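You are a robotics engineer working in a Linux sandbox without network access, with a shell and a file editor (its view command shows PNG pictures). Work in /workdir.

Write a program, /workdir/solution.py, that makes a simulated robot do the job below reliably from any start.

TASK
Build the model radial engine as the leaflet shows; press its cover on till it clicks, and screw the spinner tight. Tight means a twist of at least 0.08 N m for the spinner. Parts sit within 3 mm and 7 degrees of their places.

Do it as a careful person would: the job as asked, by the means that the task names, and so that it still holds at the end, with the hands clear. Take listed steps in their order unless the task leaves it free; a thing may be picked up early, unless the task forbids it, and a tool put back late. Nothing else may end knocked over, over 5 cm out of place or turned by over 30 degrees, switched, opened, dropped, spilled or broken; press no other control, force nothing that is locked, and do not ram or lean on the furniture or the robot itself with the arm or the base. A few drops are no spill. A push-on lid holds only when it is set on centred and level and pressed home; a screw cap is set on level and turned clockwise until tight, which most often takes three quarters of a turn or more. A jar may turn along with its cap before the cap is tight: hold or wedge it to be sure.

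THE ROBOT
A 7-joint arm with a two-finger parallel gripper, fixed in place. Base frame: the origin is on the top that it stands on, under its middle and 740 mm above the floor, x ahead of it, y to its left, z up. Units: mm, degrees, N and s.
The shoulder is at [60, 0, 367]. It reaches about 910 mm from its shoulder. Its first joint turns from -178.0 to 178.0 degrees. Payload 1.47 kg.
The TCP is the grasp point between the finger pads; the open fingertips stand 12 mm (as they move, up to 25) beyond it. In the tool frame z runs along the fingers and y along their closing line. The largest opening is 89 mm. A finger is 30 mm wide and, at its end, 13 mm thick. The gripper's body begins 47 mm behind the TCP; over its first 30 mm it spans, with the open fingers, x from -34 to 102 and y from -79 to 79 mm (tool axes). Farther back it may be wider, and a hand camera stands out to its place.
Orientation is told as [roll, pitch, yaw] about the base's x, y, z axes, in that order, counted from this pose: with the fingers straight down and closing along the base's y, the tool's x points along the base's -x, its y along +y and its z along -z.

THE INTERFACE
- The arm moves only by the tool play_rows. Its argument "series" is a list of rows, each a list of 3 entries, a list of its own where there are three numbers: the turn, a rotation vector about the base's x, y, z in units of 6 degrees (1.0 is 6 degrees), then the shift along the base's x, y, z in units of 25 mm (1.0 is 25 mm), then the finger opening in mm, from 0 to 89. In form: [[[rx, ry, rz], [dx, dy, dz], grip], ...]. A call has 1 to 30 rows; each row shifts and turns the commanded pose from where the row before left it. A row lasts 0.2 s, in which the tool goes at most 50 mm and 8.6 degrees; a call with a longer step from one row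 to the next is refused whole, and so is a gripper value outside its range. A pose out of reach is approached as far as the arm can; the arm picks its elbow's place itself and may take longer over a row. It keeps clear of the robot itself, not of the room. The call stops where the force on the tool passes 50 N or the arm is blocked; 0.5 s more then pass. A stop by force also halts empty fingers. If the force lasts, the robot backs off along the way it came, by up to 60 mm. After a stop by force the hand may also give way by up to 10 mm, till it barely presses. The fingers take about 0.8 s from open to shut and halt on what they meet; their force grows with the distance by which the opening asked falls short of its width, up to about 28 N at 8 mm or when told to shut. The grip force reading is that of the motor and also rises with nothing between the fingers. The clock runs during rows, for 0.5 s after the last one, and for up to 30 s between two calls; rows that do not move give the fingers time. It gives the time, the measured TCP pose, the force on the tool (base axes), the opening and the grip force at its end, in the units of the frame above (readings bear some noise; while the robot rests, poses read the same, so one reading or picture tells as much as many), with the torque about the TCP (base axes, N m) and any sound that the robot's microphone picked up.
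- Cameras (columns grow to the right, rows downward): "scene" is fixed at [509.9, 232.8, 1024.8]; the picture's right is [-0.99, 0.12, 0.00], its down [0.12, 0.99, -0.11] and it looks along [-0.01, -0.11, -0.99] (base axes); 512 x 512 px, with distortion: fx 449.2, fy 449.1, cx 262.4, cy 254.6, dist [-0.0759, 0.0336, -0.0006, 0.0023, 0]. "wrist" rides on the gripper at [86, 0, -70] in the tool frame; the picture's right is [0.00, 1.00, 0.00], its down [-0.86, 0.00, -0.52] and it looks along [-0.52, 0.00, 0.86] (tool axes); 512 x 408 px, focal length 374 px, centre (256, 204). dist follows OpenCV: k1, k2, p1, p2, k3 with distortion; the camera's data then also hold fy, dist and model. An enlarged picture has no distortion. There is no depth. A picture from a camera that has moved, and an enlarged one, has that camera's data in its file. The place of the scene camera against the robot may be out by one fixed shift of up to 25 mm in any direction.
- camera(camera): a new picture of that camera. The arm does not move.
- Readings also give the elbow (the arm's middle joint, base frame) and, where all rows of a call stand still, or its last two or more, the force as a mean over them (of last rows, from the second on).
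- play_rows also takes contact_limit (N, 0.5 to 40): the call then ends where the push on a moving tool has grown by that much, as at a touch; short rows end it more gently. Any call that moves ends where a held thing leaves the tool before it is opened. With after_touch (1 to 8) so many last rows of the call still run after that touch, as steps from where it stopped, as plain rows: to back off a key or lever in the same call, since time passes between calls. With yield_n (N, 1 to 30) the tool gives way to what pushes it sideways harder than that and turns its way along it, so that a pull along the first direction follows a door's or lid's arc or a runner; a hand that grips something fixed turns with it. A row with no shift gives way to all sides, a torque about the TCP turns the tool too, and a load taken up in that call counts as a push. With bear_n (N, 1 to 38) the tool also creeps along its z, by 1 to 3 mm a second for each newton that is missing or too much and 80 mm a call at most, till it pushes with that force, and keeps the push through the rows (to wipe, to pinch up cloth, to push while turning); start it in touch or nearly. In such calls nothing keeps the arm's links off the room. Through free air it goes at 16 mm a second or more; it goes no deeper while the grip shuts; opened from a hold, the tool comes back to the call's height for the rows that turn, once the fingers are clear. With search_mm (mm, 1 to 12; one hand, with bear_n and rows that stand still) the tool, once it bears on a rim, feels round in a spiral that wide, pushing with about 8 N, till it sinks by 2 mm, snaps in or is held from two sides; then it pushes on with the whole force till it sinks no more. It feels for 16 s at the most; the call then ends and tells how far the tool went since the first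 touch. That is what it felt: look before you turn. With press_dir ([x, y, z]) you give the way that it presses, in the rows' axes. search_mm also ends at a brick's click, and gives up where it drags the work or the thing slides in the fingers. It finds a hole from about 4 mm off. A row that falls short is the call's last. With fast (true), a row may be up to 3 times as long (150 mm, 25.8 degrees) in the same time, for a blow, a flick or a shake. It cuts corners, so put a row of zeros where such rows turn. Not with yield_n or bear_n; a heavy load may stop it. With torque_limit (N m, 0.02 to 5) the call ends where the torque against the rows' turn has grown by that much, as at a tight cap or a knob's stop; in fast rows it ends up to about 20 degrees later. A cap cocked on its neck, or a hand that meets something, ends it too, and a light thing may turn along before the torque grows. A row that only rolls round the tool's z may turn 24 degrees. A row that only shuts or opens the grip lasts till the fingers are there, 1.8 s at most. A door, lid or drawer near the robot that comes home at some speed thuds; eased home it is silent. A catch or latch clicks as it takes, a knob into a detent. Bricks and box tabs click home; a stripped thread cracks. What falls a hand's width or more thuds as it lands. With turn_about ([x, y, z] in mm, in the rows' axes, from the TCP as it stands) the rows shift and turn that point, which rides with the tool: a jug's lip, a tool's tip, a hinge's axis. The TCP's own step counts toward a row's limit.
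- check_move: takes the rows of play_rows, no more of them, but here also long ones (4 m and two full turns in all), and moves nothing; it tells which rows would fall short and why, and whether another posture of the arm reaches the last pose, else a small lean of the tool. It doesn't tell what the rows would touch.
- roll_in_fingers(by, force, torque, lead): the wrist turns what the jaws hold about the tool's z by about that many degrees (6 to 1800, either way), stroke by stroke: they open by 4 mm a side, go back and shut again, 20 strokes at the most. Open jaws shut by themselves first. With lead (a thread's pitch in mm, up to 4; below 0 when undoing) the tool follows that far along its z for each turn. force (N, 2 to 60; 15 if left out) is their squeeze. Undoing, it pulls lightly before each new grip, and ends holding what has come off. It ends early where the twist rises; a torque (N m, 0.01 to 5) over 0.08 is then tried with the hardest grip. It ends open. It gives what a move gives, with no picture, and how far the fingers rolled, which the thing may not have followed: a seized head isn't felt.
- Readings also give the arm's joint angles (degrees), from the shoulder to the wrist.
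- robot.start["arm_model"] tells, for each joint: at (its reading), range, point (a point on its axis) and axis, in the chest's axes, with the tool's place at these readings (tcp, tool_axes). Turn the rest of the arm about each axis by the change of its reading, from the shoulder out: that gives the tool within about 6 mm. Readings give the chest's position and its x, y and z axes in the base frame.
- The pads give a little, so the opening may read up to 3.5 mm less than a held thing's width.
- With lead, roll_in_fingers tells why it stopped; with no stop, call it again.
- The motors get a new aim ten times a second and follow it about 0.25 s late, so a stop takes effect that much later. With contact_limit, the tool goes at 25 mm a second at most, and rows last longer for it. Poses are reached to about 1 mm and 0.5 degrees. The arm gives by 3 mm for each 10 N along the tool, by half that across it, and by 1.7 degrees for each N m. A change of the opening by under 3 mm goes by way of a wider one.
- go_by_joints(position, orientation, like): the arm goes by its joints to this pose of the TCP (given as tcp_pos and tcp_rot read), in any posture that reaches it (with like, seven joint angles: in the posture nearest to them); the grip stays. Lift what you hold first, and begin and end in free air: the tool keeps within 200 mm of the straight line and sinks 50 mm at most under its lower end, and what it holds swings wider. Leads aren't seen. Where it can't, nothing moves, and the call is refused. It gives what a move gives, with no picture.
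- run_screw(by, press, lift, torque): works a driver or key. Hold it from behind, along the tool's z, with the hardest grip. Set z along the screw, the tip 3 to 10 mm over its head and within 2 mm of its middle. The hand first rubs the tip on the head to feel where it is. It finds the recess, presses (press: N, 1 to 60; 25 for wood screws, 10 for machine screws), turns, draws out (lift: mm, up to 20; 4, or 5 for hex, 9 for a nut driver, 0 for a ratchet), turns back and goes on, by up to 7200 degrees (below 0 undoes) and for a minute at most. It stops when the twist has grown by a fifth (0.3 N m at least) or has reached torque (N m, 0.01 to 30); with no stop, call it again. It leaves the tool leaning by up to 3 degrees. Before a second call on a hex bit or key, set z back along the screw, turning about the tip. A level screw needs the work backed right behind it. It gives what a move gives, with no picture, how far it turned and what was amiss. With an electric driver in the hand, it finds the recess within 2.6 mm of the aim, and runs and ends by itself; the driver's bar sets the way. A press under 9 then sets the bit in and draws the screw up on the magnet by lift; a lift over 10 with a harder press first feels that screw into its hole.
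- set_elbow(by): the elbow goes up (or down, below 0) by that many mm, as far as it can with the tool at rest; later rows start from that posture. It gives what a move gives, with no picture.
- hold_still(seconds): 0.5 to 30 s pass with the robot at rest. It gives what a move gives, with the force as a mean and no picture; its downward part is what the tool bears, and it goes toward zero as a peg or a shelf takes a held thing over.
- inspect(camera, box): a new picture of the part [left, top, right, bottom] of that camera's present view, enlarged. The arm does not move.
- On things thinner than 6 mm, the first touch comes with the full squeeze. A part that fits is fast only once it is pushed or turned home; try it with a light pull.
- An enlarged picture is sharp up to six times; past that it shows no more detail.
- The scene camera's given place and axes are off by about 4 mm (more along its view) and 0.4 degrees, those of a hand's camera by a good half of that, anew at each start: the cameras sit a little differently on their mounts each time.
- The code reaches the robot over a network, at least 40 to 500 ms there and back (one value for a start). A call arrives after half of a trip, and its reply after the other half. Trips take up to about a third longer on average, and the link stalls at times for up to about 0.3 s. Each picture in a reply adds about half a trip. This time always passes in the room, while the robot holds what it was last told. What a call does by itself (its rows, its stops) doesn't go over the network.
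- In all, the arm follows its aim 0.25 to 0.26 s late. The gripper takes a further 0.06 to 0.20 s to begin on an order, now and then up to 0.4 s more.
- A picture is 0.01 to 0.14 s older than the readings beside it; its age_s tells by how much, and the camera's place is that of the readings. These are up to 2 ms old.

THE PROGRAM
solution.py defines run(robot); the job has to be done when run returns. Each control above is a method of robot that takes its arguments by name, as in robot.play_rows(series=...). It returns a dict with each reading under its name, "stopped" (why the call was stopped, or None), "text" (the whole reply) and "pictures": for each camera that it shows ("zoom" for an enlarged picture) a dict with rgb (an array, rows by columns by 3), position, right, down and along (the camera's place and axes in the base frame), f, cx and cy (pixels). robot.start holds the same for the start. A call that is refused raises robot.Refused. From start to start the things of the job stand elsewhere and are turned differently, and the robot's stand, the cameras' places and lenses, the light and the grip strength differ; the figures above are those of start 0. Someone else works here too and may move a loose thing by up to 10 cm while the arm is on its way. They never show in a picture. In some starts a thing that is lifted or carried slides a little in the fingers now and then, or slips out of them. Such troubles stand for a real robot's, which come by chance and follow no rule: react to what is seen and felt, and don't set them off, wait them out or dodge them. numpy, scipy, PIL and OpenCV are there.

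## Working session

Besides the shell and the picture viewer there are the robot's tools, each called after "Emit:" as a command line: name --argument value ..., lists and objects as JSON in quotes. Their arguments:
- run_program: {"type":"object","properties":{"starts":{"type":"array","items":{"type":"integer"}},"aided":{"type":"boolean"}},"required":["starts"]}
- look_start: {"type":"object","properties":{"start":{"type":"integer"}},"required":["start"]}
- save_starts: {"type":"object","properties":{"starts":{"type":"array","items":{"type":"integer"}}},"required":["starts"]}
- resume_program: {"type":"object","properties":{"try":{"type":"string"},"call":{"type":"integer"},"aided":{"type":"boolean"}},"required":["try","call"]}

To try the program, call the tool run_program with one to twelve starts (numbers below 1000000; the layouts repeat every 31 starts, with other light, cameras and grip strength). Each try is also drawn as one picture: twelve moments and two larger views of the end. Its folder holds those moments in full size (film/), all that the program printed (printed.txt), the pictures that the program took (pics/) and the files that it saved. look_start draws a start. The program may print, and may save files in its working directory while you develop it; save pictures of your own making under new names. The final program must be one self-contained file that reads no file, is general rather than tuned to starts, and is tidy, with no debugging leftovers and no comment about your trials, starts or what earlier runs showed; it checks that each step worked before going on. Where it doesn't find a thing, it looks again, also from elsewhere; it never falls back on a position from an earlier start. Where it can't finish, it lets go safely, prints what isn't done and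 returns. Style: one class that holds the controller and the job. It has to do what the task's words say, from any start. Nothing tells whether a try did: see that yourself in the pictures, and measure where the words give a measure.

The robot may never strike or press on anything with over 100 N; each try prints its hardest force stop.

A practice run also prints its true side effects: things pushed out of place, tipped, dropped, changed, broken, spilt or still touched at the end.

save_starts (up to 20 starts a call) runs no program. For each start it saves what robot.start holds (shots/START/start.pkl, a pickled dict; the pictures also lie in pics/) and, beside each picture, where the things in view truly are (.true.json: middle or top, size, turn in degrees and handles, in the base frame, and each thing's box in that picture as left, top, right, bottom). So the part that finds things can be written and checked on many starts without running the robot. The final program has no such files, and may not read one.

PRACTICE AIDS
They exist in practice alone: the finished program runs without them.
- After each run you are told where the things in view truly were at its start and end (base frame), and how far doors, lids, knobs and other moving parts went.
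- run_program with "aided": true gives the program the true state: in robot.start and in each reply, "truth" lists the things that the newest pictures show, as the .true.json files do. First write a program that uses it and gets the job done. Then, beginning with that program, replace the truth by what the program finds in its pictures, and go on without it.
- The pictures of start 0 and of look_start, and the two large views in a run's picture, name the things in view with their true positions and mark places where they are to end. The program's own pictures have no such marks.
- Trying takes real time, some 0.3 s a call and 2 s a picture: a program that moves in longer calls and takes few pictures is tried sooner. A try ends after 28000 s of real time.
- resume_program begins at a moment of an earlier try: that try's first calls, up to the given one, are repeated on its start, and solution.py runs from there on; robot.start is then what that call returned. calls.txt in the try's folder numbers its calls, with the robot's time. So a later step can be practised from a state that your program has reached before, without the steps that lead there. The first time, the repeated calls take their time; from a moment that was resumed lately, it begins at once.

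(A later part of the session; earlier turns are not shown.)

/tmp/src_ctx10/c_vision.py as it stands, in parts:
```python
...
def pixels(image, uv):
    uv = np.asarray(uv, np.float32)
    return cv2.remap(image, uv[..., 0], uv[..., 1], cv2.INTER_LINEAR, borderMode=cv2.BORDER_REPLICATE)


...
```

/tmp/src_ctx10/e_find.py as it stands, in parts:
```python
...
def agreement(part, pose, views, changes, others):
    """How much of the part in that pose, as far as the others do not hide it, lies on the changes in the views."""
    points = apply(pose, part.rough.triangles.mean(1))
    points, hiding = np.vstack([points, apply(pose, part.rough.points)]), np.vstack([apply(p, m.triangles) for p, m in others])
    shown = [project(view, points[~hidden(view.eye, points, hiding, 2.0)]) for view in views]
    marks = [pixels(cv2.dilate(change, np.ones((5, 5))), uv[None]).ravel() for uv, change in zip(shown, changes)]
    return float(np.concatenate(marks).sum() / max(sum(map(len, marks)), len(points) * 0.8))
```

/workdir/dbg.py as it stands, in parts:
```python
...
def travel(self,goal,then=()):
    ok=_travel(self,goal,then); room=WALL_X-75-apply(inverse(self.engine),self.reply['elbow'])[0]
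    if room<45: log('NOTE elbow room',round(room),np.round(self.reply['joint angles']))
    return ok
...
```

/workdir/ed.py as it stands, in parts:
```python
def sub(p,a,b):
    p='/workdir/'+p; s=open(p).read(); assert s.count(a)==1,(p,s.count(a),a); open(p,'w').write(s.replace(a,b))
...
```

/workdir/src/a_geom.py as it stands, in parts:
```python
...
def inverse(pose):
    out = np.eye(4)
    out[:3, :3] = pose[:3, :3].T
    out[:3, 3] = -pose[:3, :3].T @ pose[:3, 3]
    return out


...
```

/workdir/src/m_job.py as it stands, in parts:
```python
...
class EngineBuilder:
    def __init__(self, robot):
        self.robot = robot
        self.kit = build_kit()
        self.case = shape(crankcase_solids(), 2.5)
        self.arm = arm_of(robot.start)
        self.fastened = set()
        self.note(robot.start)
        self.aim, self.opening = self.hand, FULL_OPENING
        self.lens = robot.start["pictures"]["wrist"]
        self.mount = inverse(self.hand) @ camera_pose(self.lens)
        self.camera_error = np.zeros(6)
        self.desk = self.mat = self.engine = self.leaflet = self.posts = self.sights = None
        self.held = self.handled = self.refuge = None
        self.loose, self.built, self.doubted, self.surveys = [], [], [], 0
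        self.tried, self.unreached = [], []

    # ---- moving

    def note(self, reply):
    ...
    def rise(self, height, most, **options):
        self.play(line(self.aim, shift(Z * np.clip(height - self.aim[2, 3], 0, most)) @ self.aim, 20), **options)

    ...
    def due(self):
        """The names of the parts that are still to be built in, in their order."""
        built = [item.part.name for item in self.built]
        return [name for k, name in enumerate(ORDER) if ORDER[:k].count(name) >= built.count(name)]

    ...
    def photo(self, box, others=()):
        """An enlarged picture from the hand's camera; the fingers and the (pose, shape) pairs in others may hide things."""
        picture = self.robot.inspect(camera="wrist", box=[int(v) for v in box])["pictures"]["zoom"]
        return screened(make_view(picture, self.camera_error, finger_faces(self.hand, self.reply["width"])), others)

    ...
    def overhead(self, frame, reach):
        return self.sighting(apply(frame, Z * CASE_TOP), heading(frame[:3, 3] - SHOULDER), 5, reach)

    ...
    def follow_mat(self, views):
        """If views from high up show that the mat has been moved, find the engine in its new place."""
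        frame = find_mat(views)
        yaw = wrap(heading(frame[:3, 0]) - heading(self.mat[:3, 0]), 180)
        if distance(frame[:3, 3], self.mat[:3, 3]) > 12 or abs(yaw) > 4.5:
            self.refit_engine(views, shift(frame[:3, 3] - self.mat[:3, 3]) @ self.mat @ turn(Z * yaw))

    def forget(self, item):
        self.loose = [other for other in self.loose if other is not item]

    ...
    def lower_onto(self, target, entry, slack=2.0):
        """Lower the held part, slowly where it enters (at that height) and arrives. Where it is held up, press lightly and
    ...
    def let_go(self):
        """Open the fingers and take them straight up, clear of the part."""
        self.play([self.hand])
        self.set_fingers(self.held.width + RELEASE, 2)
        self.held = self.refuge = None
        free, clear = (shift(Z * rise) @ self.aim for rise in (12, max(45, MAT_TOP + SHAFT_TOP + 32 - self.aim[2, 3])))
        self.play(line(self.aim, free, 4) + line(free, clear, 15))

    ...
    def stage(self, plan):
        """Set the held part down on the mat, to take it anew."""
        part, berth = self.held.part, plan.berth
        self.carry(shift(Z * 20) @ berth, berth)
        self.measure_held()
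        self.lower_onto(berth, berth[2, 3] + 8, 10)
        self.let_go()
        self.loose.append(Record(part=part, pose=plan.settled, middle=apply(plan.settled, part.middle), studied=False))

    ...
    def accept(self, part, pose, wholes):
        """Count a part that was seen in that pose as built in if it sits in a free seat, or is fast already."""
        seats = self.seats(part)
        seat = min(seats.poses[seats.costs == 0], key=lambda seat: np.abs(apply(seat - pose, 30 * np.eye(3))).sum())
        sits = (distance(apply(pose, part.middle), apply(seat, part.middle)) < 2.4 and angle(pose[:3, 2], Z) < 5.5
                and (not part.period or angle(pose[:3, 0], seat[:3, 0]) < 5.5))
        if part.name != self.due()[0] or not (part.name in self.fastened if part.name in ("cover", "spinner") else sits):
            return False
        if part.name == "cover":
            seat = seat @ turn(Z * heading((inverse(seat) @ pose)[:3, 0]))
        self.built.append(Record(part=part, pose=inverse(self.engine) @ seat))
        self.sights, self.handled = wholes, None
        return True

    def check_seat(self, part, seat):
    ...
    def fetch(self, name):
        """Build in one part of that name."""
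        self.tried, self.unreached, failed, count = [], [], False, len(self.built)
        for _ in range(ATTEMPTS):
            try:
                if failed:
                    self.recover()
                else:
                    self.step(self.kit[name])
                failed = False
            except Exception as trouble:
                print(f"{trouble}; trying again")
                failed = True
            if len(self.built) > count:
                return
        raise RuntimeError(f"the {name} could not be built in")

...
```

```bash
cd /workdir && cat src/a_geom.py src/b_kit.py
```

```text
import contextlib
import functools
import itertools
import re
from types import SimpleNamespace as Record

import cv2
import numpy as np
from scipy import ndimage
from scipy.spatial import ConvexHull, cKDTree
from scipy.spatial.transform import Rotation

# ---------------------------------------------------------------- poses (4 x 4; mm, degrees)

X, Y, Z = np.eye(3)


def unit(v):
    v = np.asarray(v, float)
    return v / np.maximum(np.linalg.norm(v, axis=-1, keepdims=True), 1e-12)


def shift(x, y=None, z=None):
    pose = np.eye(4)
    pose[:3, 3] = x if y is None else (x, y, z)
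    return pose


def turn(rotvec, about=(0, 0, 0)):
    pose = np.eye(4)
    pose[:3, :3] = Rotation.from_rotvec(np.asarray(rotvec, float), degrees=True).as_matrix()
    pose[:3, 3] = about - pose[:3, :3] @ about
    return pose


def inverse(pose):
    out = np.eye(4)
    out[:3, :3] = pose[:3, :3].T
    out[:3, 3] = -pose[:3, :3].T @ pose[:3, 3]
    return out


def apply(pose, points):
    return np.asarray(points, float) @ pose[:3, :3].T + pose[:3, 3]


def rotvec_between(a, b):
    """The turn, about the base axes, that takes pose a to pose b."""
    return Rotation.from_matrix(b[:3, :3] @ a[:3, :3].T).as_rotvec(degrees=True)


def turn_between(a, b):
    return float(np.linalg.norm(rotvec_between(a, b)))


def swing(a, b):
    """The least turn that takes direction a to direction b."""
    axis = np.cross(a, b)
    return unit(axis) * np.degrees(np.arctan2(np.linalg.norm(axis), np.dot(a, b)))


def angle(a, b):
    return float(np.degrees(np.arccos(np.clip(np.dot(unit(a), unit(b)), -1, 1))))


def wrap(degrees, period=360.0):
    return (degrees + period / 2) % period - period / 2


def heading(v):
    return float(np.degrees(np.arctan2(v[1], v[0])))


def level(degrees):
    return np.array([np.cos(np.radians(degrees)), np.sin(np.radians(degrees)), 0.0])


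def distance(a, b):
    return float(np.linalg.norm(np.asarray(a, float) - b))


# ---------------------------------------------------------------- shapes


def convex(points):
    """A convex solid as (corners, outward triangles)."""
    points = np.asarray(points, float)
    hull = ConvexHull(points)
    faces = hull.simplices.copy()
    a, b, c = points[faces].transpose(1, 0, 2)
    inward = np.sum(np.cross(b - a, c - a) * hull.equations[:, :3], axis=1) < 0
    faces[inward] = faces[inward, ::-1]
    return points, faces


def block(xs, ys, zs, bevel=0.0):
    corners = np.array(list(itertools.product(xs, ys, zs)), float)
    if not bevel:
        return convex(corners)
    inward = np.sign(corners.mean(0) - corners) * bevel
    return convex(np.vstack([corners + inward * (1 - axis) for axis in np.eye(3)]))


def loft(sections):
    """A solid through a closed run of closed sections that have the same number of corners."""
    sections = np.asarray(sections, float)
    rings, sides = sections.shape[:2]
    i, k = np.meshgrid(np.arange(rings), np.arange(sides), indexing="ij")
    a, b, c, d = (((i + di) % rings * sides + (k + dk) % sides).ravel()
                  for di, dk in ((0, 0), (0, 1), (1, 1), (1, 0)))
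    return sections.reshape(-1, 3), np.vstack([np.c_[a, b, c], np.c_[a, c, d]])


def lathe(profile, sides=48):
    """A solid turned about z; its profile of (radius, z) runs up the outside and down the inside."""
    ring = np.array([level(360 * k / sides) for k in range(sides)])
    return loft([ring * max(r, 1e-3) + Z * z for r, z in profile])


def rod(start, end, radius, sides=16):
    start, end = np.asarray(start, float), np.asarray(end, float)
    ring = apply(turn(swing(Z, unit(end - start))), [level(360 * k / sides) * radius for k in range(sides)])
    return convex(np.vstack([ring + start, ring + end]))


def moved(pose, solid):
    return apply(pose, solid[0]), solid[1]


def shape(solids, spacing=2.0, crease=28.0):
    """Triangles of the solids, and sample points on their edges with the two faces' normals."""
    triangles, points, tangents, normals = [], [], [], []
    for corners, faces in solids:
        tri = corners[faces]
        cross = np.cross(tri[:, 1] - tri[:, 0], tri[:, 2] - tri[:, 0])
        triangles.append(tri[np.linalg.norm(cross, axis=1) > 0.02])
        ends = np.sort(np.vstack([faces[:, [0, 1]], faces[:, [1, 2]], faces[:, [2, 0]]]), axis=1)
        order = np.lexsort(ends.T)
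        pairs = unit(cross)[order % len(faces)].reshape(-1, 2, 3)
        for (a, b), pair in zip(corners[ends[order][::2]], pairs):
            length = distance(a, b)
            if length > 0.2 and pair[0] @ pair[1] < 0.9999:
                n = int(length / spacing + 0.83) or 1
                points += [a + (b - a) * (k + 0.5) / n for k in range(n)]
                tangents += [(b - a) / length] * n
                normals += [pair] * n
    normals = np.array(normals)
    sharp = np.sum(normals[:, 0] * normals[:, 1], axis=1) < np.cos(np.radians(crease))
    return Record(triangles=np.vstack(triangles), points=np.array(points), tangents=np.array(tangents),
                  normals=normals, sharp=sharp)


def joined(placed):
    """One shape out of several (pose, shape) pairs."""
    return Record(triangles=np.vstack([apply(pose, m.triangles) for pose, m in placed]),
                  points=np.vstack([apply(pose, m.points) for pose, m in placed]),
                  tangents=np.vstack([m.tangents @ pose[:3, :3].T for pose, m in placed]),
                  normals=np.vstack([m.normals @ pose[:3, :3].T for pose, m in placed]),
                  sharp=np.concatenate([m.sharp for _, m in placed]))


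# ---------------------------------------------------------------- the kit
# The engine's frame lies on the mat under the shaft; its x points through the slot that faces the leaflet.

MAT_TOP = 10.0
MAT_X, MAT_Y = (-134.7, 176.2), (-298.0, 298.3)
PLINTH_TOP, SLOT_FLOOR, CASE_TOP, SHAFT_TOP = 16.0, 34.0, 56.0, 116.0
COVER_TOP, PIN_TOP, PIN_CIRCLE = 65.5, 77.9, 17.6
ORDER = (["exhaust ring"] + ["cylinder"] * 7 + ["cover", "ignition ring"] + ["small gear"] * 3
         + ["large gear", "housing", "propeller", "hub plate", "spinner"])
SEAT_HEIGHT = {"exhaust ring": PLINTH_TOP, "cylinder": 35.1, "cover": CASE_TOP, "ignition ring": 58.1, "small gear": COVER_TOP,
               "large gear": COVER_TOP, "housing": COVER_TOP, "propeller": 88.7, "hub plate": 99.6, "spinner": 103.7}
REVERSIBLE = ("exhaust ring", "propeller", "hub plate", "large gear", "small gear")
ENTRY_HEIGHT = {"exhaust ring": CASE_TOP, "cylinder": CASE_TOP, "ignition ring": COVER_TOP, "small gear": PIN_TOP}


def crankcase_solids():
    slope = np.tan(np.pi / 7)
    sevenths = [turn(Z * 360 * k / 7) for k in range(7)]
    core = ((23.0, SLOT_FLOOR), (23.0, CASE_TOP - 1.3), (21.85, CASE_TOP))
    posts = [convex([(x, side * y, z) for z, b in ((SLOT_FLOOR, 0), (CASE_TOP - 1.25, 0), (CASE_TOP - 0.25, 1.2))
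                     for x, y in ((27 + b, 6.4 + b), (33, 6.4 + b), (33, 33 * slope), (27 + b, (27 + b) * slope))])
             for side in (1, -1)]
    return [block((-54.6, 54.6), (-54.6, 54.6), (6.5, PLINTH_TOP)),
            lathe([(0, PLINTH_TOP), (36.6, PLINTH_TOP), (36.6, SLOT_FLOOR), (0, SLOT_FLOOR)]),
            convex([apply(t, (r, r * slope, z)) for t in sevenths for r, z in core]),
            lathe([(0, CASE_TOP), (4, CASE_TOP), (4, SHAFT_TOP - 1), (3, SHAFT_TOP), (0, SHAFT_TOP)], 24),
            *[moved(t, post) for t in sevenths for post in posts]]


def cylinder_solids():
    """Its x runs from the T-shaped foot to the rocker boxes, which are on top."""
    foot = convex([(x, side * (9 - b), z) for x in (-27, -23.8) for side in (1, -1) for z, b in ((0, 1), (1, 0), (19.2, 0))])
    solids = [foot, block((-23.8, -16.8), (-6, 6), (3.8, 15.7)), block((-16.8, -14.5), (-10.95, 10.95), (0, 19.3)),
              rod((-14.5, 0, 10), (9.7, 0, 10), 9.95, 24), rod((9.7, 0, 10), (18.6, 0, 10), 9.95, 24)]
    for side in (1, -1):
        solids += [block((19.8, 27.4), (side * 2.0, side * 9.5), (10.2, 21.2), 1.0),
                   rod((-14.5, side * 4.0, 20.2), (19.8, side * 6.2, 20.2), 0.7, 6)]
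    return solids


def propeller_solids():
    stations = [(11, 0.01, 0), (11, 5.9, -0.3), (30, 9.2, 2.9), (62, 11.2, 2.5), (92, 7.2, 1.1), (100, 3, 0.5), (100, 0.01, 0)]
    blade = loft([[(x, w, 5.8 + rise), (x, 0, 5.8 + w / 9), (x, -w, 5.8 - rise), (x, 0, 5.8 - w / 9)]
                  for x, w, rise in stations])
    return [tube(4.4, 11.95, 10.9), blade, moved(turn(Z * 180), blade)]


def tube(bore, radius, height, sides=48):
    return lathe([(bore, 0), (radius, 0), (radius, height), (bore, height)], sides)


def gear(bore, radius):
    """Its faces show the teeth's mean radius, its flanks their tips."""
    return lathe([(bore, 0), (radius, 0), (radius + 0.7, 1.6), (radius + 0.7, 8.4), (radius, 10), (bore, 10)], 36)


def kit_part(name, solids, period, cue, match, tilt, rests=(), crease=28.0, raised=0.0):
    """period: the turn about z after which the part looks the same (0 for a round one); cue: how it shows;
    match: the least that its edges match a picture of it; tilt: how far it may lean on the mat's edge;
    rests: turns to its other ways of lying; raised: the height of the rails that it comes on."""
    corners = np.vstack([solid[0] for solid in solids])
    radius = np.linalg.norm(corners[:, :2], axis=1).max()
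    spacing = np.clip(radius / 18, 1.0, 2.0)
    middle, foot = Z * corners[:, 2].max() / 2, np.abs(corners[corners[:, 2] < 0.5, 1]).max()
    model = shape(solids, spacing, crease)
    return Record(name=name, period=period, cue=cue, match=match, tilt=tilt, raised=raised, radius=radius, middle=middle,
                  cell=np.clip(radius / 25, 0.7, 1.2),
                  topple=0.6 * np.degrees(np.arctan2(foot, middle[2])), rests=[np.eye(4)] + [turn(rest) for rest in rests],
                  turns=np.array([turn(Z * yaw) for yaw in range(0, 360, period or 15)]),
                  model=model, rough=shape(solids, 2 * spacing, crease), grasps=grasps_of(name, model))


def build_kit():
    exhaust = [tube(37.7, 45.85, 11.7, 64)] + [block((s * 42, s * 68.1), (-7, 7), (0, 11.6), 2.3) for s in (1, -1)]
    ignition = [lathe([(30.5, 0), (38, 0), (38, 8.2), (33.6, 8.2), (33.6, 1.1), (30.5, 1.1)], 64)]
    ignition += [block((s * 36.3, s * 54), (-6.5, 6.5), (0, 11.3), 1.1) for s in (1, -1)]
    cover = [lathe([(4.4, 0), (35.5, 0), (35.5, 2.1), (29.85, 2.1), (29.85, 9.5), (4.4, 9.5)], 64)]
    pin = lathe([(0, 9.5), (2.55, 9.5), (2.55, 21.1), (1.8, 21.9), (0, 21.9)], 16)
    cover += [moved(shift(level(120 * k) * PIN_CIRCLE), pin) for k in range(3)]
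    housing = lathe([(4.35, 0), (29.4, 0), (29.4, 13.8), (26.5, 17.7), (22.6, 19.7), (13, 22), (4.35, 23.2)], 64)
    spinner = lathe([(0, 0), (12.85, 0), (13.1, 13.2), (10, 21.6), (4.2, 27), (0, 27.1)])
    parts = [kit_part("exhaust ring", exhaust, 180, "warm", 0.3, 12),
             kit_part("ignition ring", ignition, 180, "warm", 0.3, 16),
             kit_part("propeller", propeller_solids(), 180, "warm", 0.4, 8),
             kit_part("housing", [housing], 0, "blue", 0.25, 20, crease=40),
             kit_part("spinner", [spinner], 0, "red", 0.3, 40, [Y * 90], crease=60),
             kit_part("cover", cover, 120, "pale", 0.3, 16),
             kit_part("cylinder", cylinder_solids(), 360, "busy", 0.22, 36, [X * 90, X * -90]),
             kit_part("hub plate", [tube(4.6, 12.9, 4.1)], 0, "solid", 0.4, 24, raised=7.0),
             kit_part("large gear", [gear(4.4, 9.15)], 0, "solid", 0.3, 60, [Y * 90]),
             kit_part("small gear", [gear(2.86, 6.76)], 0, "busy", 0.3, 60, [Y * 90])]
    return {part.name: part for part in parts}


MAT = shape([block(MAT_X, MAT_Y, (-MAT_TOP, 0))], 5.0)
FRAME = shape([block((-62, 62), (-62, 62), (0, 6.5))], 5.0)
RAILS = shape([block((127, 143), (-4, 16), (0, 6.8))], 5.0)
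WALL_X, LEAFLET_HALF, LEAFLET_TOP = 485.0, 214.0, 240.0
WALL = shape([block((WALL_X - 15, 1500), (-1000, 1000), (0, 1500))], 500.0)
LEAFLET = shape([block((x, x + 6), (-LEAFLET_HALF, LEAFLET_HALF), (0, x + 8)) for x in np.arange(0, LEAFLET_TOP, 6)], 50.0)
```

```bash
cd /workdir && cat src/c_vision.py src/d_hand.py
```

```text
# ---------------------------------------------------------------- fitting shapes to pictures

UPRIGHT = np.diag([0, 0, 1e4, 1e4, 1e4, 0])
FINE = (0.8, 0.4, 0.2, 0.15)  # the stages of a fit that starts near its end


def make_view(picture, error=np.zeros(6), hiding=None):
    """A picture with its camera; error is the camera's shift and turn on its mount, hiding the fingers."""
    axes = np.array([picture["right"], picture["down"], picture["along"]], float)
    u, _, vt = np.linalg.svd(axes)
    axes = u @ vt
    tone = np.sqrt(np.asarray(picture["rgb"], np.float32) + 8) * 16
    return Record(picture=picture, rgb=np.asarray(picture["rgb"], np.uint8), hiding=hiding,
                  tone=cv2.GaussianBlur(tone, (0, 0), 0.8), f=float(picture["f"]),
                  centre=np.array([picture["cx"], picture["cy"]], float) - 0.5,
                  eye=picture["position"] + error[:3] @ axes, axes=turn(error[3:])[:3, :3] @ axes)


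def screened(view, placed):
    """The view, in which these (pose, shape) pairs may hide things too."""
    hiding = np.vstack([view.hiding] + [apply(pose, model.triangles) for pose, model in placed])
    return Record(**{**vars(view), "hiding": hiding})


def project(view, points):
    local = (points - view.eye) @ view.axes.T
    return local[..., :2] / np.maximum(local[..., 2:], 1.0) * view.f + view.centre


def pixels(image, uv):
    uv = np.asarray(uv, np.float32)
    return cv2.remap(image, uv[..., 0], uv[..., 1], cv2.INTER_LINEAR, borderMode=cv2.BORDER_REPLICATE)


def hidden(eye, points, triangles, slack=0.4):
    """Which points lie behind one of the triangles, seen from eye."""
    a, b, c = (triangles - eye).transpose(1, 0, 2)
    normal = np.cross(b - a, c - a)
    depth = np.sum(normal * a, axis=1)
    front = depth < 0
    a, b, c = a[front], b[front], c[front]
    rays = (points - eye).astype(np.float32)
    hit = rays @ np.cross(a, b).T.astype(np.float32) <= 0
    hit &= rays @ np.cross(b, c).T.astype(np.float32) <= 0
    hit &= rays @ np.cross(c, a).T.astype(np.float32) <= 0
    i, j = np.nonzero(hit)
    facing = np.minimum(np.sum(rays[i] * normal[front][j], axis=1), -1e-9)
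    ahead = (1 - depth[front][j] / facing) * np.linalg.norm(rays[i], axis=1) > slack
    return np.bincount(i[ahead], minlength=len(points)) > 0


def outline(model, eye, exact=True):
    """Indices of the edge samples that show from eye, which is given in the model's frame."""
    facing = np.einsum("nij,nj->ni", model.normals, unit(eye - model.points))
    rim = facing[:, 0] * facing[:, 1] < 0
    index = np.nonzero(np.where(model.sharp, facing.max(1) > 0.03, rim))[0]
    return index[~hidden(eye, model.points[index], model.triangles)] if exact else index


def find_edges(model, pose, view, reach):
    """For each edge sample in sight: the steps of colour within reach (mm) across its edge."""
    index = outline(model, apply(inverse(pose), view.eye))
    points = apply(pose, model.points[index])
    uv = project(view, points)
    along = project(view, points + 0.1 * model.tangents[index] @ pose[:3, :3].T) - uv
    scale = view.f / distance(pose[:3, 3], view.eye)
    keep = np.all((uv > 3) & (uv < np.array(view.rgb.shape[1::-1]) - 4), axis=1)
    keep &= np.linalg.norm(along, axis=1) > 0.02 * scale
    if view.hiding is not None and keep.any():
        keep &= ~hidden(view.eye, points, view.hiding)
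    if keep.sum() < 5:
        return None
    index, uv, along = index[keep], uv[keep], unit(along[keep])
    across = along[:, ::-1] * (1, -1)
    steps = np.arange(-np.ceil(reach * scale) - 3, np.ceil(reach * scale) + 4)
    probes = uv[:, None] + steps[:, None] * across[:, None]
    strip = np.array([pixels(view.tone, probes + k * along[:, None]) for k in (-2, 0, 2)])
    slope = np.linalg.norm(strip.mean(0)[:, 2:] - strip.mean(0)[:, :-2], axis=2) / 2
    skew = np.linalg.norm(strip[2] - strip[0], axis=2)[:, 1:-1] / 4
    left, mid, right = slope[:, :-2], slope[:, 1:-1], slope[:, 2:]
    strength = mid ** 2 / (mid ** 2 + 36 + 12 * skew[:, 1:-1] ** 2) * ((mid > left) & (mid >= right))
    offsets = steps[2:-2] + np.clip((left - right) / np.minimum(2 * (left + right - 2 * mid), -1e-6), -0.5, 0.5)
    best = np.argsort(-strength, axis=1)[:, :8]
    return Record(points=model.points[index], uv=uv, across=across, scale=scale,
                  offsets=np.take_along_axis(offsets, best, 1), strength=np.take_along_axis(strength, best, 1))


def edge_terms(edges, pose, view, sigma):
    """Misses (mm), weights, world points and the misses' gradients for one view's edges."""
    points = apply(pose, edges.points)
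    now = np.sum((project(view, points) - edges.uv) * edges.across, axis=1)
    gaps = (edges.offsets - now[:, None]) / edges.scale
    sigma = max(sigma, 0.7 / edges.scale)
    pull = edges.strength * np.exp(-0.5 * (gaps / sigma) ** 2)
    miss = np.sum(pull ** 2 * gaps, axis=1) / (np.sum(pull ** 2, axis=1) + 1e-12)
    local = (points - view.eye) @ view.axes.T
    gradient = np.c_[edges.across, -np.sum(edges.across * local[:, :2], axis=1) / local[:, 2]]
    gradient *= view.f / edges.scale / local[:, 2:]
    return miss, pull.max(1), points, gradient @ view.axes


def nudged(pose, step):
    return shift(step[:3]) @ turn(step[3:], pose[:3, 3]) @ pose


def fit(model, pose, views, sigmas=(1.2, 0.6, 0.3, 0.15), prior=None):
    """Pull a pose onto the pictures' edges. prior: (pose, 6 x 6 information). Gives pose and match (0 to 1)."""
    match = 0.0
    for sigma in sigmas:
        seen = [(e, v) for v in views if (e := find_edges(model, pose, v, 3 * sigma)) is not None]
        if not seen:
            return pose, 0.0
        for _ in range(5):
            miss, weight, points, gradient = map(np.concatenate, zip(*[edge_terms(e, pose, v, sigma) for e, v in seen]))
            rows = np.c_[gradient, np.radians(np.cross(points - pose[:3, 3], gradient))]
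            trust = weight / (4 * sigma) ** 2
            lhs, rhs = rows.T @ (rows * trust[:, None]) + np.diag([0.02] * 3 + [0.01] * 3), rows.T @ (trust * miss)
            if prior is not None:
                lhs += prior[1]
                rhs += prior[1] @ np.r_[prior[0][:3, 3] - pose[:3, 3], rotvec_between(pose, prior[0])]
            pose = nudged(pose, 1.3 * np.linalg.solve(lhs, rhs))
        match = float(weight.mean())
    return pose, match


def best_of(fits):
    return max(fits, key=lambda entry: entry[1])


def evidence(model, pose, views):
    """How many of the shape's edge samples the pictures bear out; unlike the match, it does not grow by hiding some."""
    return sum(edge_terms(e, pose, v, 0.15)[1].sum() for v in views if (e := find_edges(model, pose, v, 0.5)) is not None)


def rough_mounting(model, pose, centre, pictures):
    """An upright model's pose and the camera's shift on its mount, from where each picture alone shows the model."""
    rows, places = [np.c_[np.zeros((3, 2)), 0.1 * np.eye(3)]], [np.zeros(3)]
    for view in map(make_view, pictures):
        seen, match = fit(model, search(model, [pose], [view], centre, 12, 0.7)[0], [view], prior=(pose, UPRIGHT))
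        ray = centre - view.eye
        rows.append(match * np.c_[np.eye(2), (np.outer(ray / ray[2], Z) - np.eye(3))[:2] @ view.axes.T])
        places.append(match * (seen - pose)[:2, 3])
    answer = np.linalg.lstsq(np.vstack(rows), np.concatenate(places), rcond=None)[0]
    return shift(*answer[:2], 0) @ pose, np.r_[answer[2:], 0, 0, 0]


def calibrate(model, pose, error, pictures, sigmas=(0.8, 0.4, 0.2, 0.12)):
    """Fit an upright model at a known height together with the hand camera's mounting error."""
    free = [0, 1, 5, 6, 7, 8, 9, 10, 11]
    belief = np.r_[np.zeros(6), np.full(3, 1 / 3.0 ** 2), np.full(3, 1 / 0.25 ** 2)]
    for sigma in sigmas:
        edges = [find_edges(model, pose, make_view(p, error), 3 * sigma) for p in pictures]
        for _ in range(5):
            lhs, rhs, weights = np.diag(belief + 1e-3), -belief * np.r_[np.zeros(6), error], []
            for seen, picture in zip(edges, pictures):
                if seen is None:
                    continue
                view = make_view(picture, error)
                miss, weight, points, gradient = edge_terms(seen, pose, view, sigma)
                rows = np.c_[gradient, np.radians(np.cross(points - pose[:3, 3], gradient)), -gradient @ view.axes.T,
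                             np.radians(np.cross(points - view.eye, gradient)) @ view.axes.T]
                trust = weight / (6 * sigma) ** 2
                lhs += rows.T @ (rows * trust[:, None])
                rhs += rows.T @ (trust * miss)
                weights.append(weight)
            step = np.zeros(12)
            step[free] = 1.3 * np.linalg.solve(lhs[np.ix_(free, free)], rhs[free])
            pose, error = nudged(pose, step[:6]), error + step[6:]
    return pose, error, float(np.concatenate(weights).mean()) if weights else 0.0


def plane_picture(view, frame, xs, ys, image=None):
    """The picture laid onto the plane z = 0 of frame (rows along ys), and where the camera saw that plane."""
    points = apply(frame, np.dstack([*np.meshgrid(xs, ys), np.zeros((len(ys), len(xs)))]))
    uv = project(view, points)
    inside = np.all((uv >= 0) & (uv <= np.array(view.rgb.shape[1::-1]) - 1), axis=2)
    return pixels(view.rgb if image is None else image, uv), inside & ((points - view.eye) @ view.axes[2] > 0)


def edge_maps(view, centre, half, cell):
    """On the level plane through centre: how near each cell is to an edge of each of twelve directions."""
    steps = np.arange(-half, half + 1) * cell
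    blur = max(0.4 * cell * view.f / distance(centre, view.eye), 0.3)
    flat, inside = plane_picture(view, shift(centre), steps, steps, cv2.GaussianBlur(view.tone, (0, 0), blur))
    gx, gy = cv2.Sobel(flat, cv2.CV_32F, 1, 0) / 8, cv2.Sobel(flat, cv2.CV_32F, 0, 1) / 8
    xx, yy, xy = np.sum(gx * gx, 2), np.sum(gy * gy, 2), np.sum(gx * gy, 2)
    energy, normal = xx + yy, 0.5 * np.arctan2(2 * xy, xx - yy)
    strength = energy / (energy + 50) * ndimage.binary_erosion(inside, iterations=2)
    maps = [strength * np.cos(normal - np.pi * (k / 12 + 0.5)) ** 12 for k in range(12)]
    return np.array([cv2.GaussianBlur(cv2.dilate(m.astype(np.float32), np.ones((3, 3))), (0, 0), 1.0) for m in maps])


def search(model, guesses, views, centre, span, cell, keep=6):
    """Slide each guessed pose over a level square of +-span; gives the poses that cover most edges."""
    size = np.linalg.norm(apply(guesses[0], model.points) - centre, axis=1).max()
    reach, half = int(span / cell), int((span + 1.4 * size + 8) / cell)
    windows = [np.lib.stride_tricks.sliding_window_view(edge_maps(v, centre, half, cell), (2 * reach + 1,) * 2, (1, 2))
               for v in views]
    found = []
    for guess in guesses:
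        total, count = np.zeros((2 * reach + 1,) * 2, np.float32), 0
        for view, window in zip(views, windows):
            index = outline(model, apply(inverse(guess), view.eye))
            points = apply(guess, model.points[index])
            ends = np.array([points, points + model.tangents[index] @ guess[:3, :3].T]) - view.eye
            ends = (view.eye + ends * (centre[2] - view.eye[2]) / ends[..., 2:] - centre)[..., :2] / cell
            way = ends[1] - ends[0]
            bins = np.rint(np.arctan2(way[:, 1], way[:, 0]) * 12 / np.pi).astype(int) % 12
            column, row = np.clip(np.rint(ends[0]).astype(int) + half - reach, 0, 2 * (half - reach)).T
            total += window[bins, row, column].sum(0)
            count += len(index)
        row, column = np.unravel_index(total.argmax(), total.shape)
        found.append((total.max() / max(count, 1), shift((column - reach) * cell, (row - reach) * cell, 0) @ guess))
    return [pose for _, pose in sorted(found, key=lambda entry: -entry[0])[:keep]]


def greenness(rgb):
    red, green, blue = np.moveaxis(rgb.astype(np.float32), -1, 0)
    return (green - red - 2 * np.maximum(blue - 1.15 * green, 0)) / (red + green + 10)


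def find_mat(views):
    """The engine's frame, roughly and up to a half turn, from the green mat round it."""
    steps = np.arange(-1100, 1101, 5.0)
    votes = np.zeros((len(steps),) * 2, np.float32)
    for view in views:
        flat, inside = plane_picture(view, shift(0, 0, MAT_TOP), steps, steps, cv2.blur(view.rgb, (3, 3)))
        votes = np.where(inside & (greenness(flat) > 0.1), 1, np.where(inside & (votes == 0), -1, votes)).astype(np.float32)
    grid = np.dstack([*np.meshgrid(*[np.arange(-400, 401, 5.0)] * 2), np.zeros((161, 161))])
    best = (-1.0, np.eye(4))
    for yaw in range(0, 360, 3):
        x, y, _ = np.moveaxis(apply(turn(-Z * yaw), grid), -1, 0)
        outside = np.maximum.reduce([MAT_X[0] - x, x - MAT_X[1], MAT_Y[0] - y, y - MAT_Y[1]])
        stencil = np.where((outside < 0) & (np.maximum(abs(x), abs(y)) > 61), 1.0, -1.0 * (outside < 40))
        score = cv2.filter2D(votes, -1, stencil.astype(np.float32), borderType=cv2.BORDER_CONSTANT) / np.abs(stencil).sum()
        row, column = np.unravel_index(score.argmax(), score.shape)
        if score.max() > best[0]:
            best = (float(score.max()), shift(steps[column], steps[row], MAT_TOP) @ turn(Z * yaw))
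    return best[1]


# ---------------------------------------------------------------- the arm, the hand and the room they need

SHOULDER = np.array([60.0, 0.0, 367.0])
FINGERS_DOWN = np.diag([-1.0, 1.0, -1.0, 1.0])
STAND_X, STAND_Y, STAND_Z, PEDESTAL = (-127.0, 157.0), (-127.0, 227.0), (53.0, 107.0), 138.0
STAND = shape([block(STAND_X, STAND_Y, STAND_Z), rod(0 * Z, STAND_Z[0] * Z, PEDESTAL - 12, 24)], 50.0)
ELBOW_RADIUS, ELBOW_SWING, FOLDED = 75.0, 275.0, 172.0  # an arm that is folded further may swing its elbow out
FULL_OPENING, RELEASE, LIFT = 89.0, 5.0, 14.0


def pose_of(position, orientation):
    pose = shift(position)
    pose[:3, :3] = Rotation.from_euler("xyz", orientation, degrees=True).as_matrix()
    return pose @ FINGERS_DOWN


def camera_pose(picture):
    view = make_view({**picture, "rgb": np.zeros((2, 2, 3))})
    pose = shift(view.eye)
    pose[:3, :3] = view.axes.T
    return pose


def polar(hands):
    """Radius, bearing and height round the first joint; sideways and inward lean; spin (180: camera outward)."""
    offset, x, z = hands[..., :3, 3] - SHOULDER, hands[..., :3, 0], hands[..., :3, 2]
    bearing = np.arctan2(offset[..., 1], offset[..., 0])
    lean, way = np.degrees(np.arccos(np.clip(-z[..., 2], -1, 1))), np.arctan2(z[..., 1], z[..., 0]) - bearing
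    back = -x - (z - Z) * x[..., 2:] / np.maximum(1 - z[..., 2:], 1e-6)
    spin = np.degrees(np.arctan2(back[..., 1], back[..., 0]) - bearing) % 360
    return np.stack([np.hypot(offset[..., 0], offset[..., 1]), np.degrees(bearing), hands[..., 2, 3],
                     lean * np.sin(way), -lean * np.cos(way), spin], -1)


def from_polar(q):
    place = SHOULDER * (1, 1, 0) + level(q[1]) * q[0] + Z * q[2]
    return shift(place) @ turn(Z * q[1]) @ turn((q[3], q[4], 0)) @ turn(Z * q[5]) @ FINGERS_DOWN


def wrist_of(hands):
    """The wrist's centre, which lies off the tool's axis in the plane of the arm."""
    z = hands[..., :3, 2]
    flange = hands[..., :3, 3] - 247 * z
    return flange - 76 * unit(np.cross(z, np.cross(Z, flange - SHOULDER)))


def unfolding(hands):
    """How near the wrist comes to the shoulder, in these poses or on the way up from them."""
    return np.linalg.norm(np.maximum(wrist_of(hands) - SHOULDER, (-np.inf, -np.inf, 0)), axis=-1)


def strain(hands):
    """How awkward poses are for the arm; infinite where they are out of reach."""
    _, bearing, _, sideways, inward, spin = np.moveaxis(polar(hands), -1, 0)
    wrist = wrist_of(hands) - SHOULDER
    stretch = np.linalg.norm(wrist, axis=-1)
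    ahead = wrist[..., 0] * np.cos(np.radians(bearing)) + wrist[..., 1] * np.sin(np.radians(bearing))
    spare = 168 - abs(spin - 180) - abs(sideways) * np.interp(stretch, (200, 450), (1.6, 0.4))
    cost = (np.maximum(np.maximum(stretch - 590, 210 - stretch), 0) / 25 + np.maximum(40 - spare, 0) / 25
            + abs(spin - 180) / 400 + (sideways / 20) ** 2 + (inward / 45) ** 2)
    return np.where((140 < stretch) & (stretch < 642) & (ahead > 90) & (spare > 0) & (abs(sideways) < 48), cost, np.inf)


def resembles(hands, others, tolerance):
    """Which of the poses are about the same as one of the others."""
    marks = spread(np.reshape(others, (-1, 4, 4)), 50 * np.eye(3))
    return (np.abs(spread(hands, 50 * np.eye(3))[..., None, :, :] - marks).max((-1, -2)) < tolerance).any(-1)


def arm_of(start):
    """The arm's joint axes and its hand in the base frame, at known readings of the joints."""
    model, chest = start["arm_model"], np.array(start["chest position"])
    hand = shift(chest + model["tcp"])
    hand[:3, :3] = np.array(model["tool_axes"]).T
    return Record(at=np.array(model["at"]), points=chest + model["point"], axes=unit(model["axis"]), hand=hand)


def elbow_path(arm, joints, hands):
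    """Where the elbow and the bend of the forearm go while the hand follows the poses with the least motion of the joints."""
    turns, path = np.array(joints) - arm.at, []
    for hand in np.repeat(hands, 2, axis=0):
        links = np.array(list(itertools.accumulate(map(turn, arm.axes * turns[:, None], arm.points), np.matmul)))
        points, axes = spread(links, arm.points[:, None])[:, 0], np.einsum("nij,nj->ni", links[:, :3, :3], arm.axes)
        now = links[-1] @ arm.hand
        jacobian = np.vstack([np.cross(axes, now[:3, 3] - points).T / 1000, axes.T])
        miss = np.r_[np.degrees((hand - now)[:3, 3] / 1000), rotvec_between(now, hand)]
        turns = turns + jacobian.T @ np.linalg.solve(jacobian @ jacobian.T + 1e-5 * np.eye(6), miss)
        path += [points[3], points[4] - 342.5 * axes[4]]


def fingertip(opening):
    """How far the fingertips stand beyond the TCP; the fingers swing on a linkage."""
    return 25.4 - 50.5 + np.sqrt(50.5 ** 2 - (opening / 2 - 10) ** 2)


def skin(xs, ys, zs, spacing):
    """Points on the faces of a box."""
    axes = [np.linspace(a, b, int(abs(b - a) / spacing) + 2) for a, b in (xs, ys, zs)]
    grid = np.stack(np.meshgrid(*axes, indexing="ij"), -1)
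    outer = np.ones(grid.shape[:3], bool)
    outer[1:-1, 1:-1, 1:-1] = False
    return grid[outer]


@functools.lru_cache(maxsize=None)
def hand_points(width, opening):
    """The room that the hand takes while it shuts from opening to width, in the tool's frame; fingertips first."""
    tip = max(fingertip(width), fingertip(opening))
    half = np.vstack([skin((-15, 15), (width / 2 + 1, opening / 2 + 13), (tip - 9, tip), 4),
                      skin((-15, 15), (width / 2 + 1, opening / 2 + 14), (tip - 38, tip - 14), 7),
                      skin((-15, 15), (width / 2, opening / 2 + 34), (tip - 44, tip - 40), 7),
                      skin((-15, 15), (opening / 2, opening / 2 + 42), (-50, tip - 46), 8),
                      skin((-9, 9), (50, 81), (-90, -45), 9), skin((-29, 29), (0, 52), (-55, -47), 8),
                      skin((-36, 36), (0, 52), (-150, -77), 16), skin((-57, -32), (0, 25), (-120, -80), 9),
                      skin((36, 80), (0, 7), (-125, -88), 9),
                      apply(shift(86, 0, -70) @ turn(Y * -31), skin((-19, 15), (0, 17), (-28, 2), 7))])
    half = half[np.argsort(-half[:, 2], kind="stable")]
    rings = [level(a) * r + Z * z for a in range(0, 360, 30) for r, z in ((52, -165), (45, -200), (45, -240), (45, -290))]
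    return np.vstack([np.stack([half, half * (1, -1, 1)], 1).reshape(-1, 3), rings]).astype(np.float32)


def finger_faces(hand, opening):
    """Triangles round both fingers, a little oversize: what they hide from the camera."""
    tip = fingertip(opening) + 0.6
    fingers = [block((-15.8, 15.8), (s * (opening / 2 - 0.4), s * (opening / 2 + 30)), (-47, tip)) for s in (1, -1)]
    return apply(hand, np.vstack([corners[faces] for corners, faces in fingers]))


def height_map(placed):
    """The heights of some (pose, shape) pairs, in cells of 1 mm round the base."""
    heights = np.zeros((2000, 2000), np.float32)
    triangles = np.vstack([apply(pose, model.triangles) for pose, model in placed])
    triangles = triangles[np.cross(triangles[:, 1] - triangles[:, 0], triangles[:, 2] - triangles[:, 0])[:, 2] > 0.01]
    for corners in triangles[np.argsort(triangles[:, :, 2].max(1))]:
        cv2.fillConvexPoly(heights, np.rint((corners[:, :2] + 1000) * 8).astype(np.int32), float(corners[:, 2].max()), shift=3)
    return heights


def widened(heights, by):
    return cv2.dilate(heights, cv2.getStructuringElement(cv2.MORPH_ELLIPSE, (2 * by + 1,) * 2))


def height_under(heights, points):
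    cells = np.clip(points[..., :2] + 1000.5, 0, 1999).astype(np.int32)
    return heights[cells[..., 1], cells[..., 0]]


def clearance(heights, points, overhang=False):
    """The least height of the points over the map and the robot's stand, whose plate overhangs its foot."""
    x, y, z = np.moveaxis(points, -1, 0)
    stand = (x > STAND_X[0]) & (x < STAND_X[1]) & (y > STAND_Y[0]) & (y < STAND_Y[1])
    if overhang:
        stand &= (z > STAND_Z[0] + np.maximum(x + 4 - STAND_X[1], 0)) | (x * x + y * y < PEDESTAL ** 2)
    return np.min(z - np.maximum(height_under(heights, points), stand * np.float32(STAND_Z[1])), axis=-1)


def spread(poses, points):
    """The points as each of the poses carries them."""
    poses = np.asarray(poses, np.float32)
    return np.asarray(points, np.float32) @ np.swapaxes(poses[..., :3, :3], -1, -2) + poses[..., None, :3, 3]


def hand_clearance(heights, hands, points, overhang=False):
    """The clearance of the points that the hand carries and of the wrist's underside, for each pose."""
    underside = np.array([level(a) * r - Z * d for a in range(0, 360, 30) for r, d in ((25, 62), (50, 55), (75, 30))])
    wrist = wrist_of(hands)[..., None, :] + underside
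    return np.minimum(clearance(heights, spread(hands, points), overhang), clearance(heights, wrist))


def line(start, end, step, turn_step=7.0):
    """Poses along the straight way from start (left out) to end."""
    spin = rotvec_between(start, end)
    count = int(max(distance(start[:3, 3], end[:3, 3]) / step, np.linalg.norm(spin) / turn_step)) + 1
    return [nudged(start, np.r_[end[:3, 3] - start[:3, 3], spin] * (k + 1) / count) for k in range(count)]
```

```bash
cd /workdir && cp -r src /tmp/src_ctx11 && cat > /tmp/e1.py <<'E'
import sys; sys.path.insert(0,'/workdir')
from ed import *
sub('src/e_find.py','''    marks = [pixels(cv2.dilate(change, np.ones((5, 5))), uv[None]).ravel() for uv, change in zip(shown, changes)]
    return float(np.concatenate(marks).sum() / max(sum(map(len, marks)), len(points) * 0.8))''',
'''    marks = [pixels(cv2.dilate(change, np.ones((5, 5))), uv[None]).sum() for uv, change in zip(shown, changes) if len(uv)]
    return float(sum(marks) / max(sum(map(len, shown)), len(points) * 0.8))''')
sub('src/m_job.py','''        self.built.append(Record(part=part, pose=inverse(self.engine) @ seat))
        self.sights, self.handled = wholes, None
''','''        self.built.append(Record(part=part, pose=inverse(self.engine) @ seat))
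        self.loose = [item for item in self.loose if item.part.name in self.due()]
        self.sights, self.handled = wholes, None
''')
sub('src/m_job.py','''                print(f"{trouble}; trying again")
                failed = True
''','''                print(f"{trouble}; trying again")
                failed = self.held is not None or not failed
''')
sub('src/m_job.py','''                self.refuge = None
                self.rise(200, 120)
                self.travel(self.overhead(self.mat, 400))
                self.follow_mat([self.photo((0, 0, 512, 408))])
                raise RuntimeError("the crankcase is not where it was")
''','''                self.look_for_mat()
                raise RuntimeError("the crankcase is not where it was")
''')
sub('src/m_job.py','''    def forget(self, item):
''','''    def look_for_mat(self):
        self.refuge = None
        self.rise(200, 120)
        self.travel(self.overhead(self.mat, 400))
        self.follow_mat([self.photo((0, 0, 512, 408))])

    def forget(self, item):
''')
sub('src/m_job.py','''        self.lower_onto(berth, berth[2, 3] + 8, 10)
        self.let_go()
''','''        if self.lower_onto(berth, berth[2, 3] + 8, 10) > 18:
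            self.unreached.append(berth @ inverse(self.held.pose))
            self.look_for_mat()
            raise RuntimeError(f"the {part.name} cannot be set down there")
        self.let_go()
''')
E
python3 /tmp/e1.py && ./mk.sh && python3 lint.py; cat dbg.py
```

```text
1973 /workdir/solution.py
unused def __init__
unused push_plans seats
import time, pickle, base64, traceback, sys
np.set_printoptions(precision=2,suppress=True,linewidth=170)
LOG=open('log.txt','w'); D=Record(calls=0,n=0,job=None,depth=0,t=0.0,fits=[])
def log(*a): print(f'[{D.calls:4d} {D.t:6.1f}]','  '*D.depth,*a,file=LOG,flush=True)
def ps(p): return f"{p[:3,3]} yaw {heading(p[:3,0]):.1f} tilt {angle(p[:3,2],Z):.1f}"
class Proxy:
    def __init__(s,r): s.r=r; s.start=r.start; s.Refused=r.Refused
    def __getattr__(s,name):
        f=getattr(s.r,name)
        def call(**k):
            D.calls+=1; r=f(**k); D.t=r.get('t') or D.t
            extra={a:b for a,b in k.items() if a!='series'}
            txt=[l for l in r['text'].split('\n') if l and not l.startswith(('t:','tcp_','ft_force','wrist_torque','width','gripper_force','joint angles','elbow','chest','joints allow'))]
            if name=='check_move' and 'short' in r['text']: log('check',r['text'][:200])
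            if name not in('inspect','check_move','camera') and (sys._getframe(3).f_code.co_name=='pick_up' and sys._getframe(2).f_code.co_name=='set_fingers' or sys._getframe(2).f_code.co_name in('lower_onto','press_cover','screw_spinner','push','roll') or (extra and extra!={'contact_limit':6}) or r['stopped'] or 'heard' in r['text'] or D.verbose):
                log(name,len(k.get('series',[])),extra if name!='go_by_joints' else '','|',(r['stopped'] or '')[:40],'p',r['tcp_pos'],'F',r['ft_force'],'w',r['width'],' '.join(t for t in txt if not t.startswith('stopped in'))[:300])
            return r
        return call
D.verbose=False
def overlay(label,model,pose,view):
    im=view.rgb[:,:,::-1].copy()
    i=outline(model,apply(inverse(pose),view.eye)); P=apply(pose,model.points[i])
    if view.hiding is not None and len(P): P=P[~hidden(view.eye,P,view.hiding)]
    for u,v in project(view,P):
        if abs(u)<2000 and abs(v)<2000: cv2.circle(im,(int(u*16),int(v*16)),10,(0,255,255),-1,cv2.LINE_AA,4)
    cv2.putText(im,f'{D.calls} {label}',(4,16),0,0.55,(255,255,0),2)
    cv2.imwrite(f'ov{D.calls:04d}_{D.n%10}_{label.split()[0]}.jpg',im,[1,88]); D.n+=1
_fit,_likeliest,_lumps,_agreement=fit,likeliest,lumps,agreement
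def fit(model,pose,views,*a,**k):
    out=_fit(model,pose,views,*a,**k); who=sys._getframe(1); name=who.f_code.co_name
    if name=='<genexpr>': name=who.f_back.f_code.co_name
    if name in ('measure_held','check_seat'): D.fits.append((model,out,views,pose))
    elif name in ('go_in','fitted'):
        name=name.replace('fitted','refit_engine')
        log('fit',name,len(views),'d',(out[0]-pose)[:3,3],rotvec_between(pose,out[0]),f'm {out[1]:.2f}')
        if len(views)<3: overlay(f'{name} {out[1]:.2f}',model,out[0],views[-1])
    return out
def likeliest(part,fits,views,mat):
    out=_likeliest(part,fits,views,mat); who=sys._getframe(1)
    if 'self' in who.f_locals:
        place=who.f_locals['item'].middle; second='fits' in who.f_locals
        if second and out[0] is fits[0][0]: log('tumbled: same'); return out
        log('locate' if not second else 'NOTE tumbled',part.name,ps(out[0]),f'm {out[1]:.2f} off',apply(out[0],part.middle)-place,'sunk',round(sunk(part,out[0],mat),2),'green',round(mat_share(part.model,out[0],views[0]),2))
        pickle.dump(dict(name=part.name,place=place,args=(mat,),views=[(v.picture,v.hiding[:48]) for v in views],err=D.job.camera_error,out=out),open(f'study{D.calls:04d}.pkl','wb'))
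        for v in views: overlay(f'study {out[1]:.2f}',part.model,out[0],v)
    return out
def lumps(part,views,changes,heights):
    out=_lumps(part,views,changes,heights); log('NOTE lumps',part.name,[apply(inverse(D.job.engine),p).round() for p in out],[int(c.sum()) for c in changes])
    pickle.dump(dict(name=part.name,state=pack(D.job),now=[(v.picture,v.engine) for v in views]),open(f'lump{D.calls:04d}.pkl','wb'))
    cv2.imwrite(f'ov{D.calls:04d}_changes.jpg',np.vstack([np.hstack([np.where((cv2.morphologyEx(c,cv2.MORPH_GRADIENT,np.ones((2,2)))>0)[...,None],np.uint8([0,255,255]),v.rgb[:,:,::-1]),b.rgb[:,:,::-1]]) for v,c,b in zip(views,changes,D.job.sights)]))
    return out
_accept=EngineBuilder.accept
def accept(self,part,pose,wholes):
    L=sys._getframe(1).f_locals; seats=self.seats(part); seat=min(seats.poses[seats.costs == 0], key=lambda seat: np.abs(apply(seat - pose, 30 * np.eye(3))).sum())
    ok=_accept(self,part,pose,wholes)
    log('SEAT' if 'agreed' not in L else 'NOTE stranded',ps(inverse(seat)@pose),[round(L['match'],2)],ok,round(L.get('agreed',0),2))
    for v in L['views']: overlay(f'seat {L["match"]:.2f}',part.model,pose,v)
    D.fits.clear(); return ok
EngineBuilder.accept=accept
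_tumbled=tumbled_fits
def tumbled_fits(part,place,views,span):
    out=_tumbled(part,place,views,span)
    if sys._getframe(1).f_code.co_name=='search_engine':
        pickle.dump(dict(name=part.name,place=place,span=span,views=[v.picture for v in views],hands=[v.hiding[:48] for v in views],fits=out),open(f'tumb{D.calls:04d}.pkl','wb'))
        p,m=max(out,key=lambda e:e[1]); log('best tumbled',ps(p),round(m,2)); overlay(f'tumb {m:.2f}',part.model,p,views[0])
    return out
_travel=EngineBuilder.travel
def travel(self,goal,then=()):
    ok=_travel(self,goal,then); room=WALL_X-75-apply(inverse(self.engine),self.reply['elbow'])[0]
    if room<45: log('NOTE elbow room',round(room),np.round(self.reply['joint angles']))
    return ok
EngineBuilder.travel=travel
def logged(f):
    def g(part,pose,*a,**k):
        t=time.time()
        for p in f(part,pose,*a,**k):
            if p.action=='push': log('plan',part.name,'DRAG',p.step,polar(p.pick.hand).round())
            else: log('plan',f.__name__[:4],part.name,p.action,f'cost {p.cost:.1f} ({p.pick.cost:.1f}) w{p.pick.width} o{p.pick.opening-p.pick.width:.0f}',polar(p.pick.hand).round(),polar(p.berth@p.pick.grasp).round(),'tcp',p.pick.grasp[:3,3].round(1),f't{time.time()-t:.1f}')
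            yield p
        log('NOTE no more',f.__name__,part.name,ps(pose),f't{time.time()-t:.1f}')
    return g
plans_for,skewed_plans,push_plans=map(logged,(plans_for,skewed_plans,push_plans))
def pack(j):
    s={k:v for k,v in vars(j).items() if k not in ('robot','kit','case','reply','hand','loose','built','held','lens','sights','handled','glide','options','go_in','pick_up','travel')}
    s['lens']={**j.lens,'rgb':j.lens['rgb'].shape}
    one=lambda i:{k:(v.name if k=='part' else v) for k,v in vars(i).items() if k not in('views','pick')}
    sights=[({**v.picture,'rgb':cv2.imencode('.jpg',v.rgb,[1,97])[1].tobytes()},v.engine) for v in j.sights or []]
    return dict(s=s,loose=[one(i) for i in j.loose],built=[one(i) for i in j.built],held=j.held and one(j.held),calls=D.calls,sights=sights,handled=j.handled and j.handled.name)
def unpack(robot,st):
    j=EngineBuilder.__new__(EngineBuilder); j.robot=robot; j.kit=build_kit(); j.case=shape(crankcase_solids(),2.5)
    vars(j).update(st['s']); j.lens['rgb']=np.zeros(j.lens['rgb'],np.uint8); j.handled=j.kit.get(st['handled']); j.note(robot.start)
    one=lambda d:Record(**{**d,'part':j.kit[d['part']],'studied':False,'middle':apply(d['pose'],j.kit[d['part']].middle)})
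    j.loose=[one(d) for d in st['loose']]; j.built=[one(d) for d in st['built']]; j.held=st['held'] and one(st['held']); D.calls=st['calls']
    j.sights=[Record(**vars(make_view({**p,'rgb':cv2.imdecode(np.frombuffer(p['rgb'],np.uint8),1)},j.camera_error)),engine=e) for p,e in st['sights']]
    return j
def traced(name,save=False):
    f=getattr(EngineBuilder,name)
    def g(self,*a,**k):
        if save: pickle.dump(pack(self),open(f'state{D.calls:04d}.pkl','wb'))
        log('>',name,*[x if isinstance(x,(str,int,float)) else x.part.name if hasattr(x,'part') else getattr(x,'name','') for x in a]); D.depth+=1
        try: r=f(self,*a,**k)
        except Exception as e: log('!!',name,repr(e),'w',self.reply['width'],self.reply['tcp_pos']); raise
        finally: D.depth-=1
        if isinstance(r,(float,bool,np.floating,np.bool_,str)) and (name!='measure_held' or r): log('<' if name!='measure_held' else 'NOTE slid',name,r)
        if name=='survey':
            log('; '.join(f'{i.part.name[:5]} {i.pose[0,3]:.0f},{i.pose[1,3]:.0f} t{angle(i.pose[:3,2],Z):.0f} m{getattr(i,'match',0)*100:.0f}' for i in self.loose))
        if name=='pick_up': log('picked w',self.reply['width'],np.round(self.reply['joint angles']).astype(int))
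        if name=='find_engine': log(ps(self.engine),self.camera_error)
        if name=='measure_held' and D.fits:
            m,o,v,p=D.fits[0]; q=self.hand@self.held.pose; log('hfit',(q-p)[:3,3],rotvec_between(p,q),round(o[1],2),[round(evidence(m,e[1][0],v)) for e in D.fits])
            overlay(f'held {o[1]:.2f}',m,q,v[0]); D.fits.clear()
        if 0: log('held w',self.reply['width'],self.reply['gripper_force'],ps(self.hand@self.held.pose))
        return r
    setattr(EngineBuilder,name,g)
for n in TRACED:
    if hasattr(EngineBuilder,n): traced(n,n in SAVED)
def run(robot):
    t=time.time(); robot=Proxy(robot)
    D.t=robot.start['t']
    j=D.job=unpack(robot,pickle.loads(base64.b64decode(STATE))) if STATE else EngineBuilder(robot)
    try: main(j)
    except Exception: log(traceback.format_exc()); print(traceback.format_exc()[-150:])
    print('built',len(j.built),'robot t',D.t,'real',round(time.time()-t),'calls',D.calls)
```

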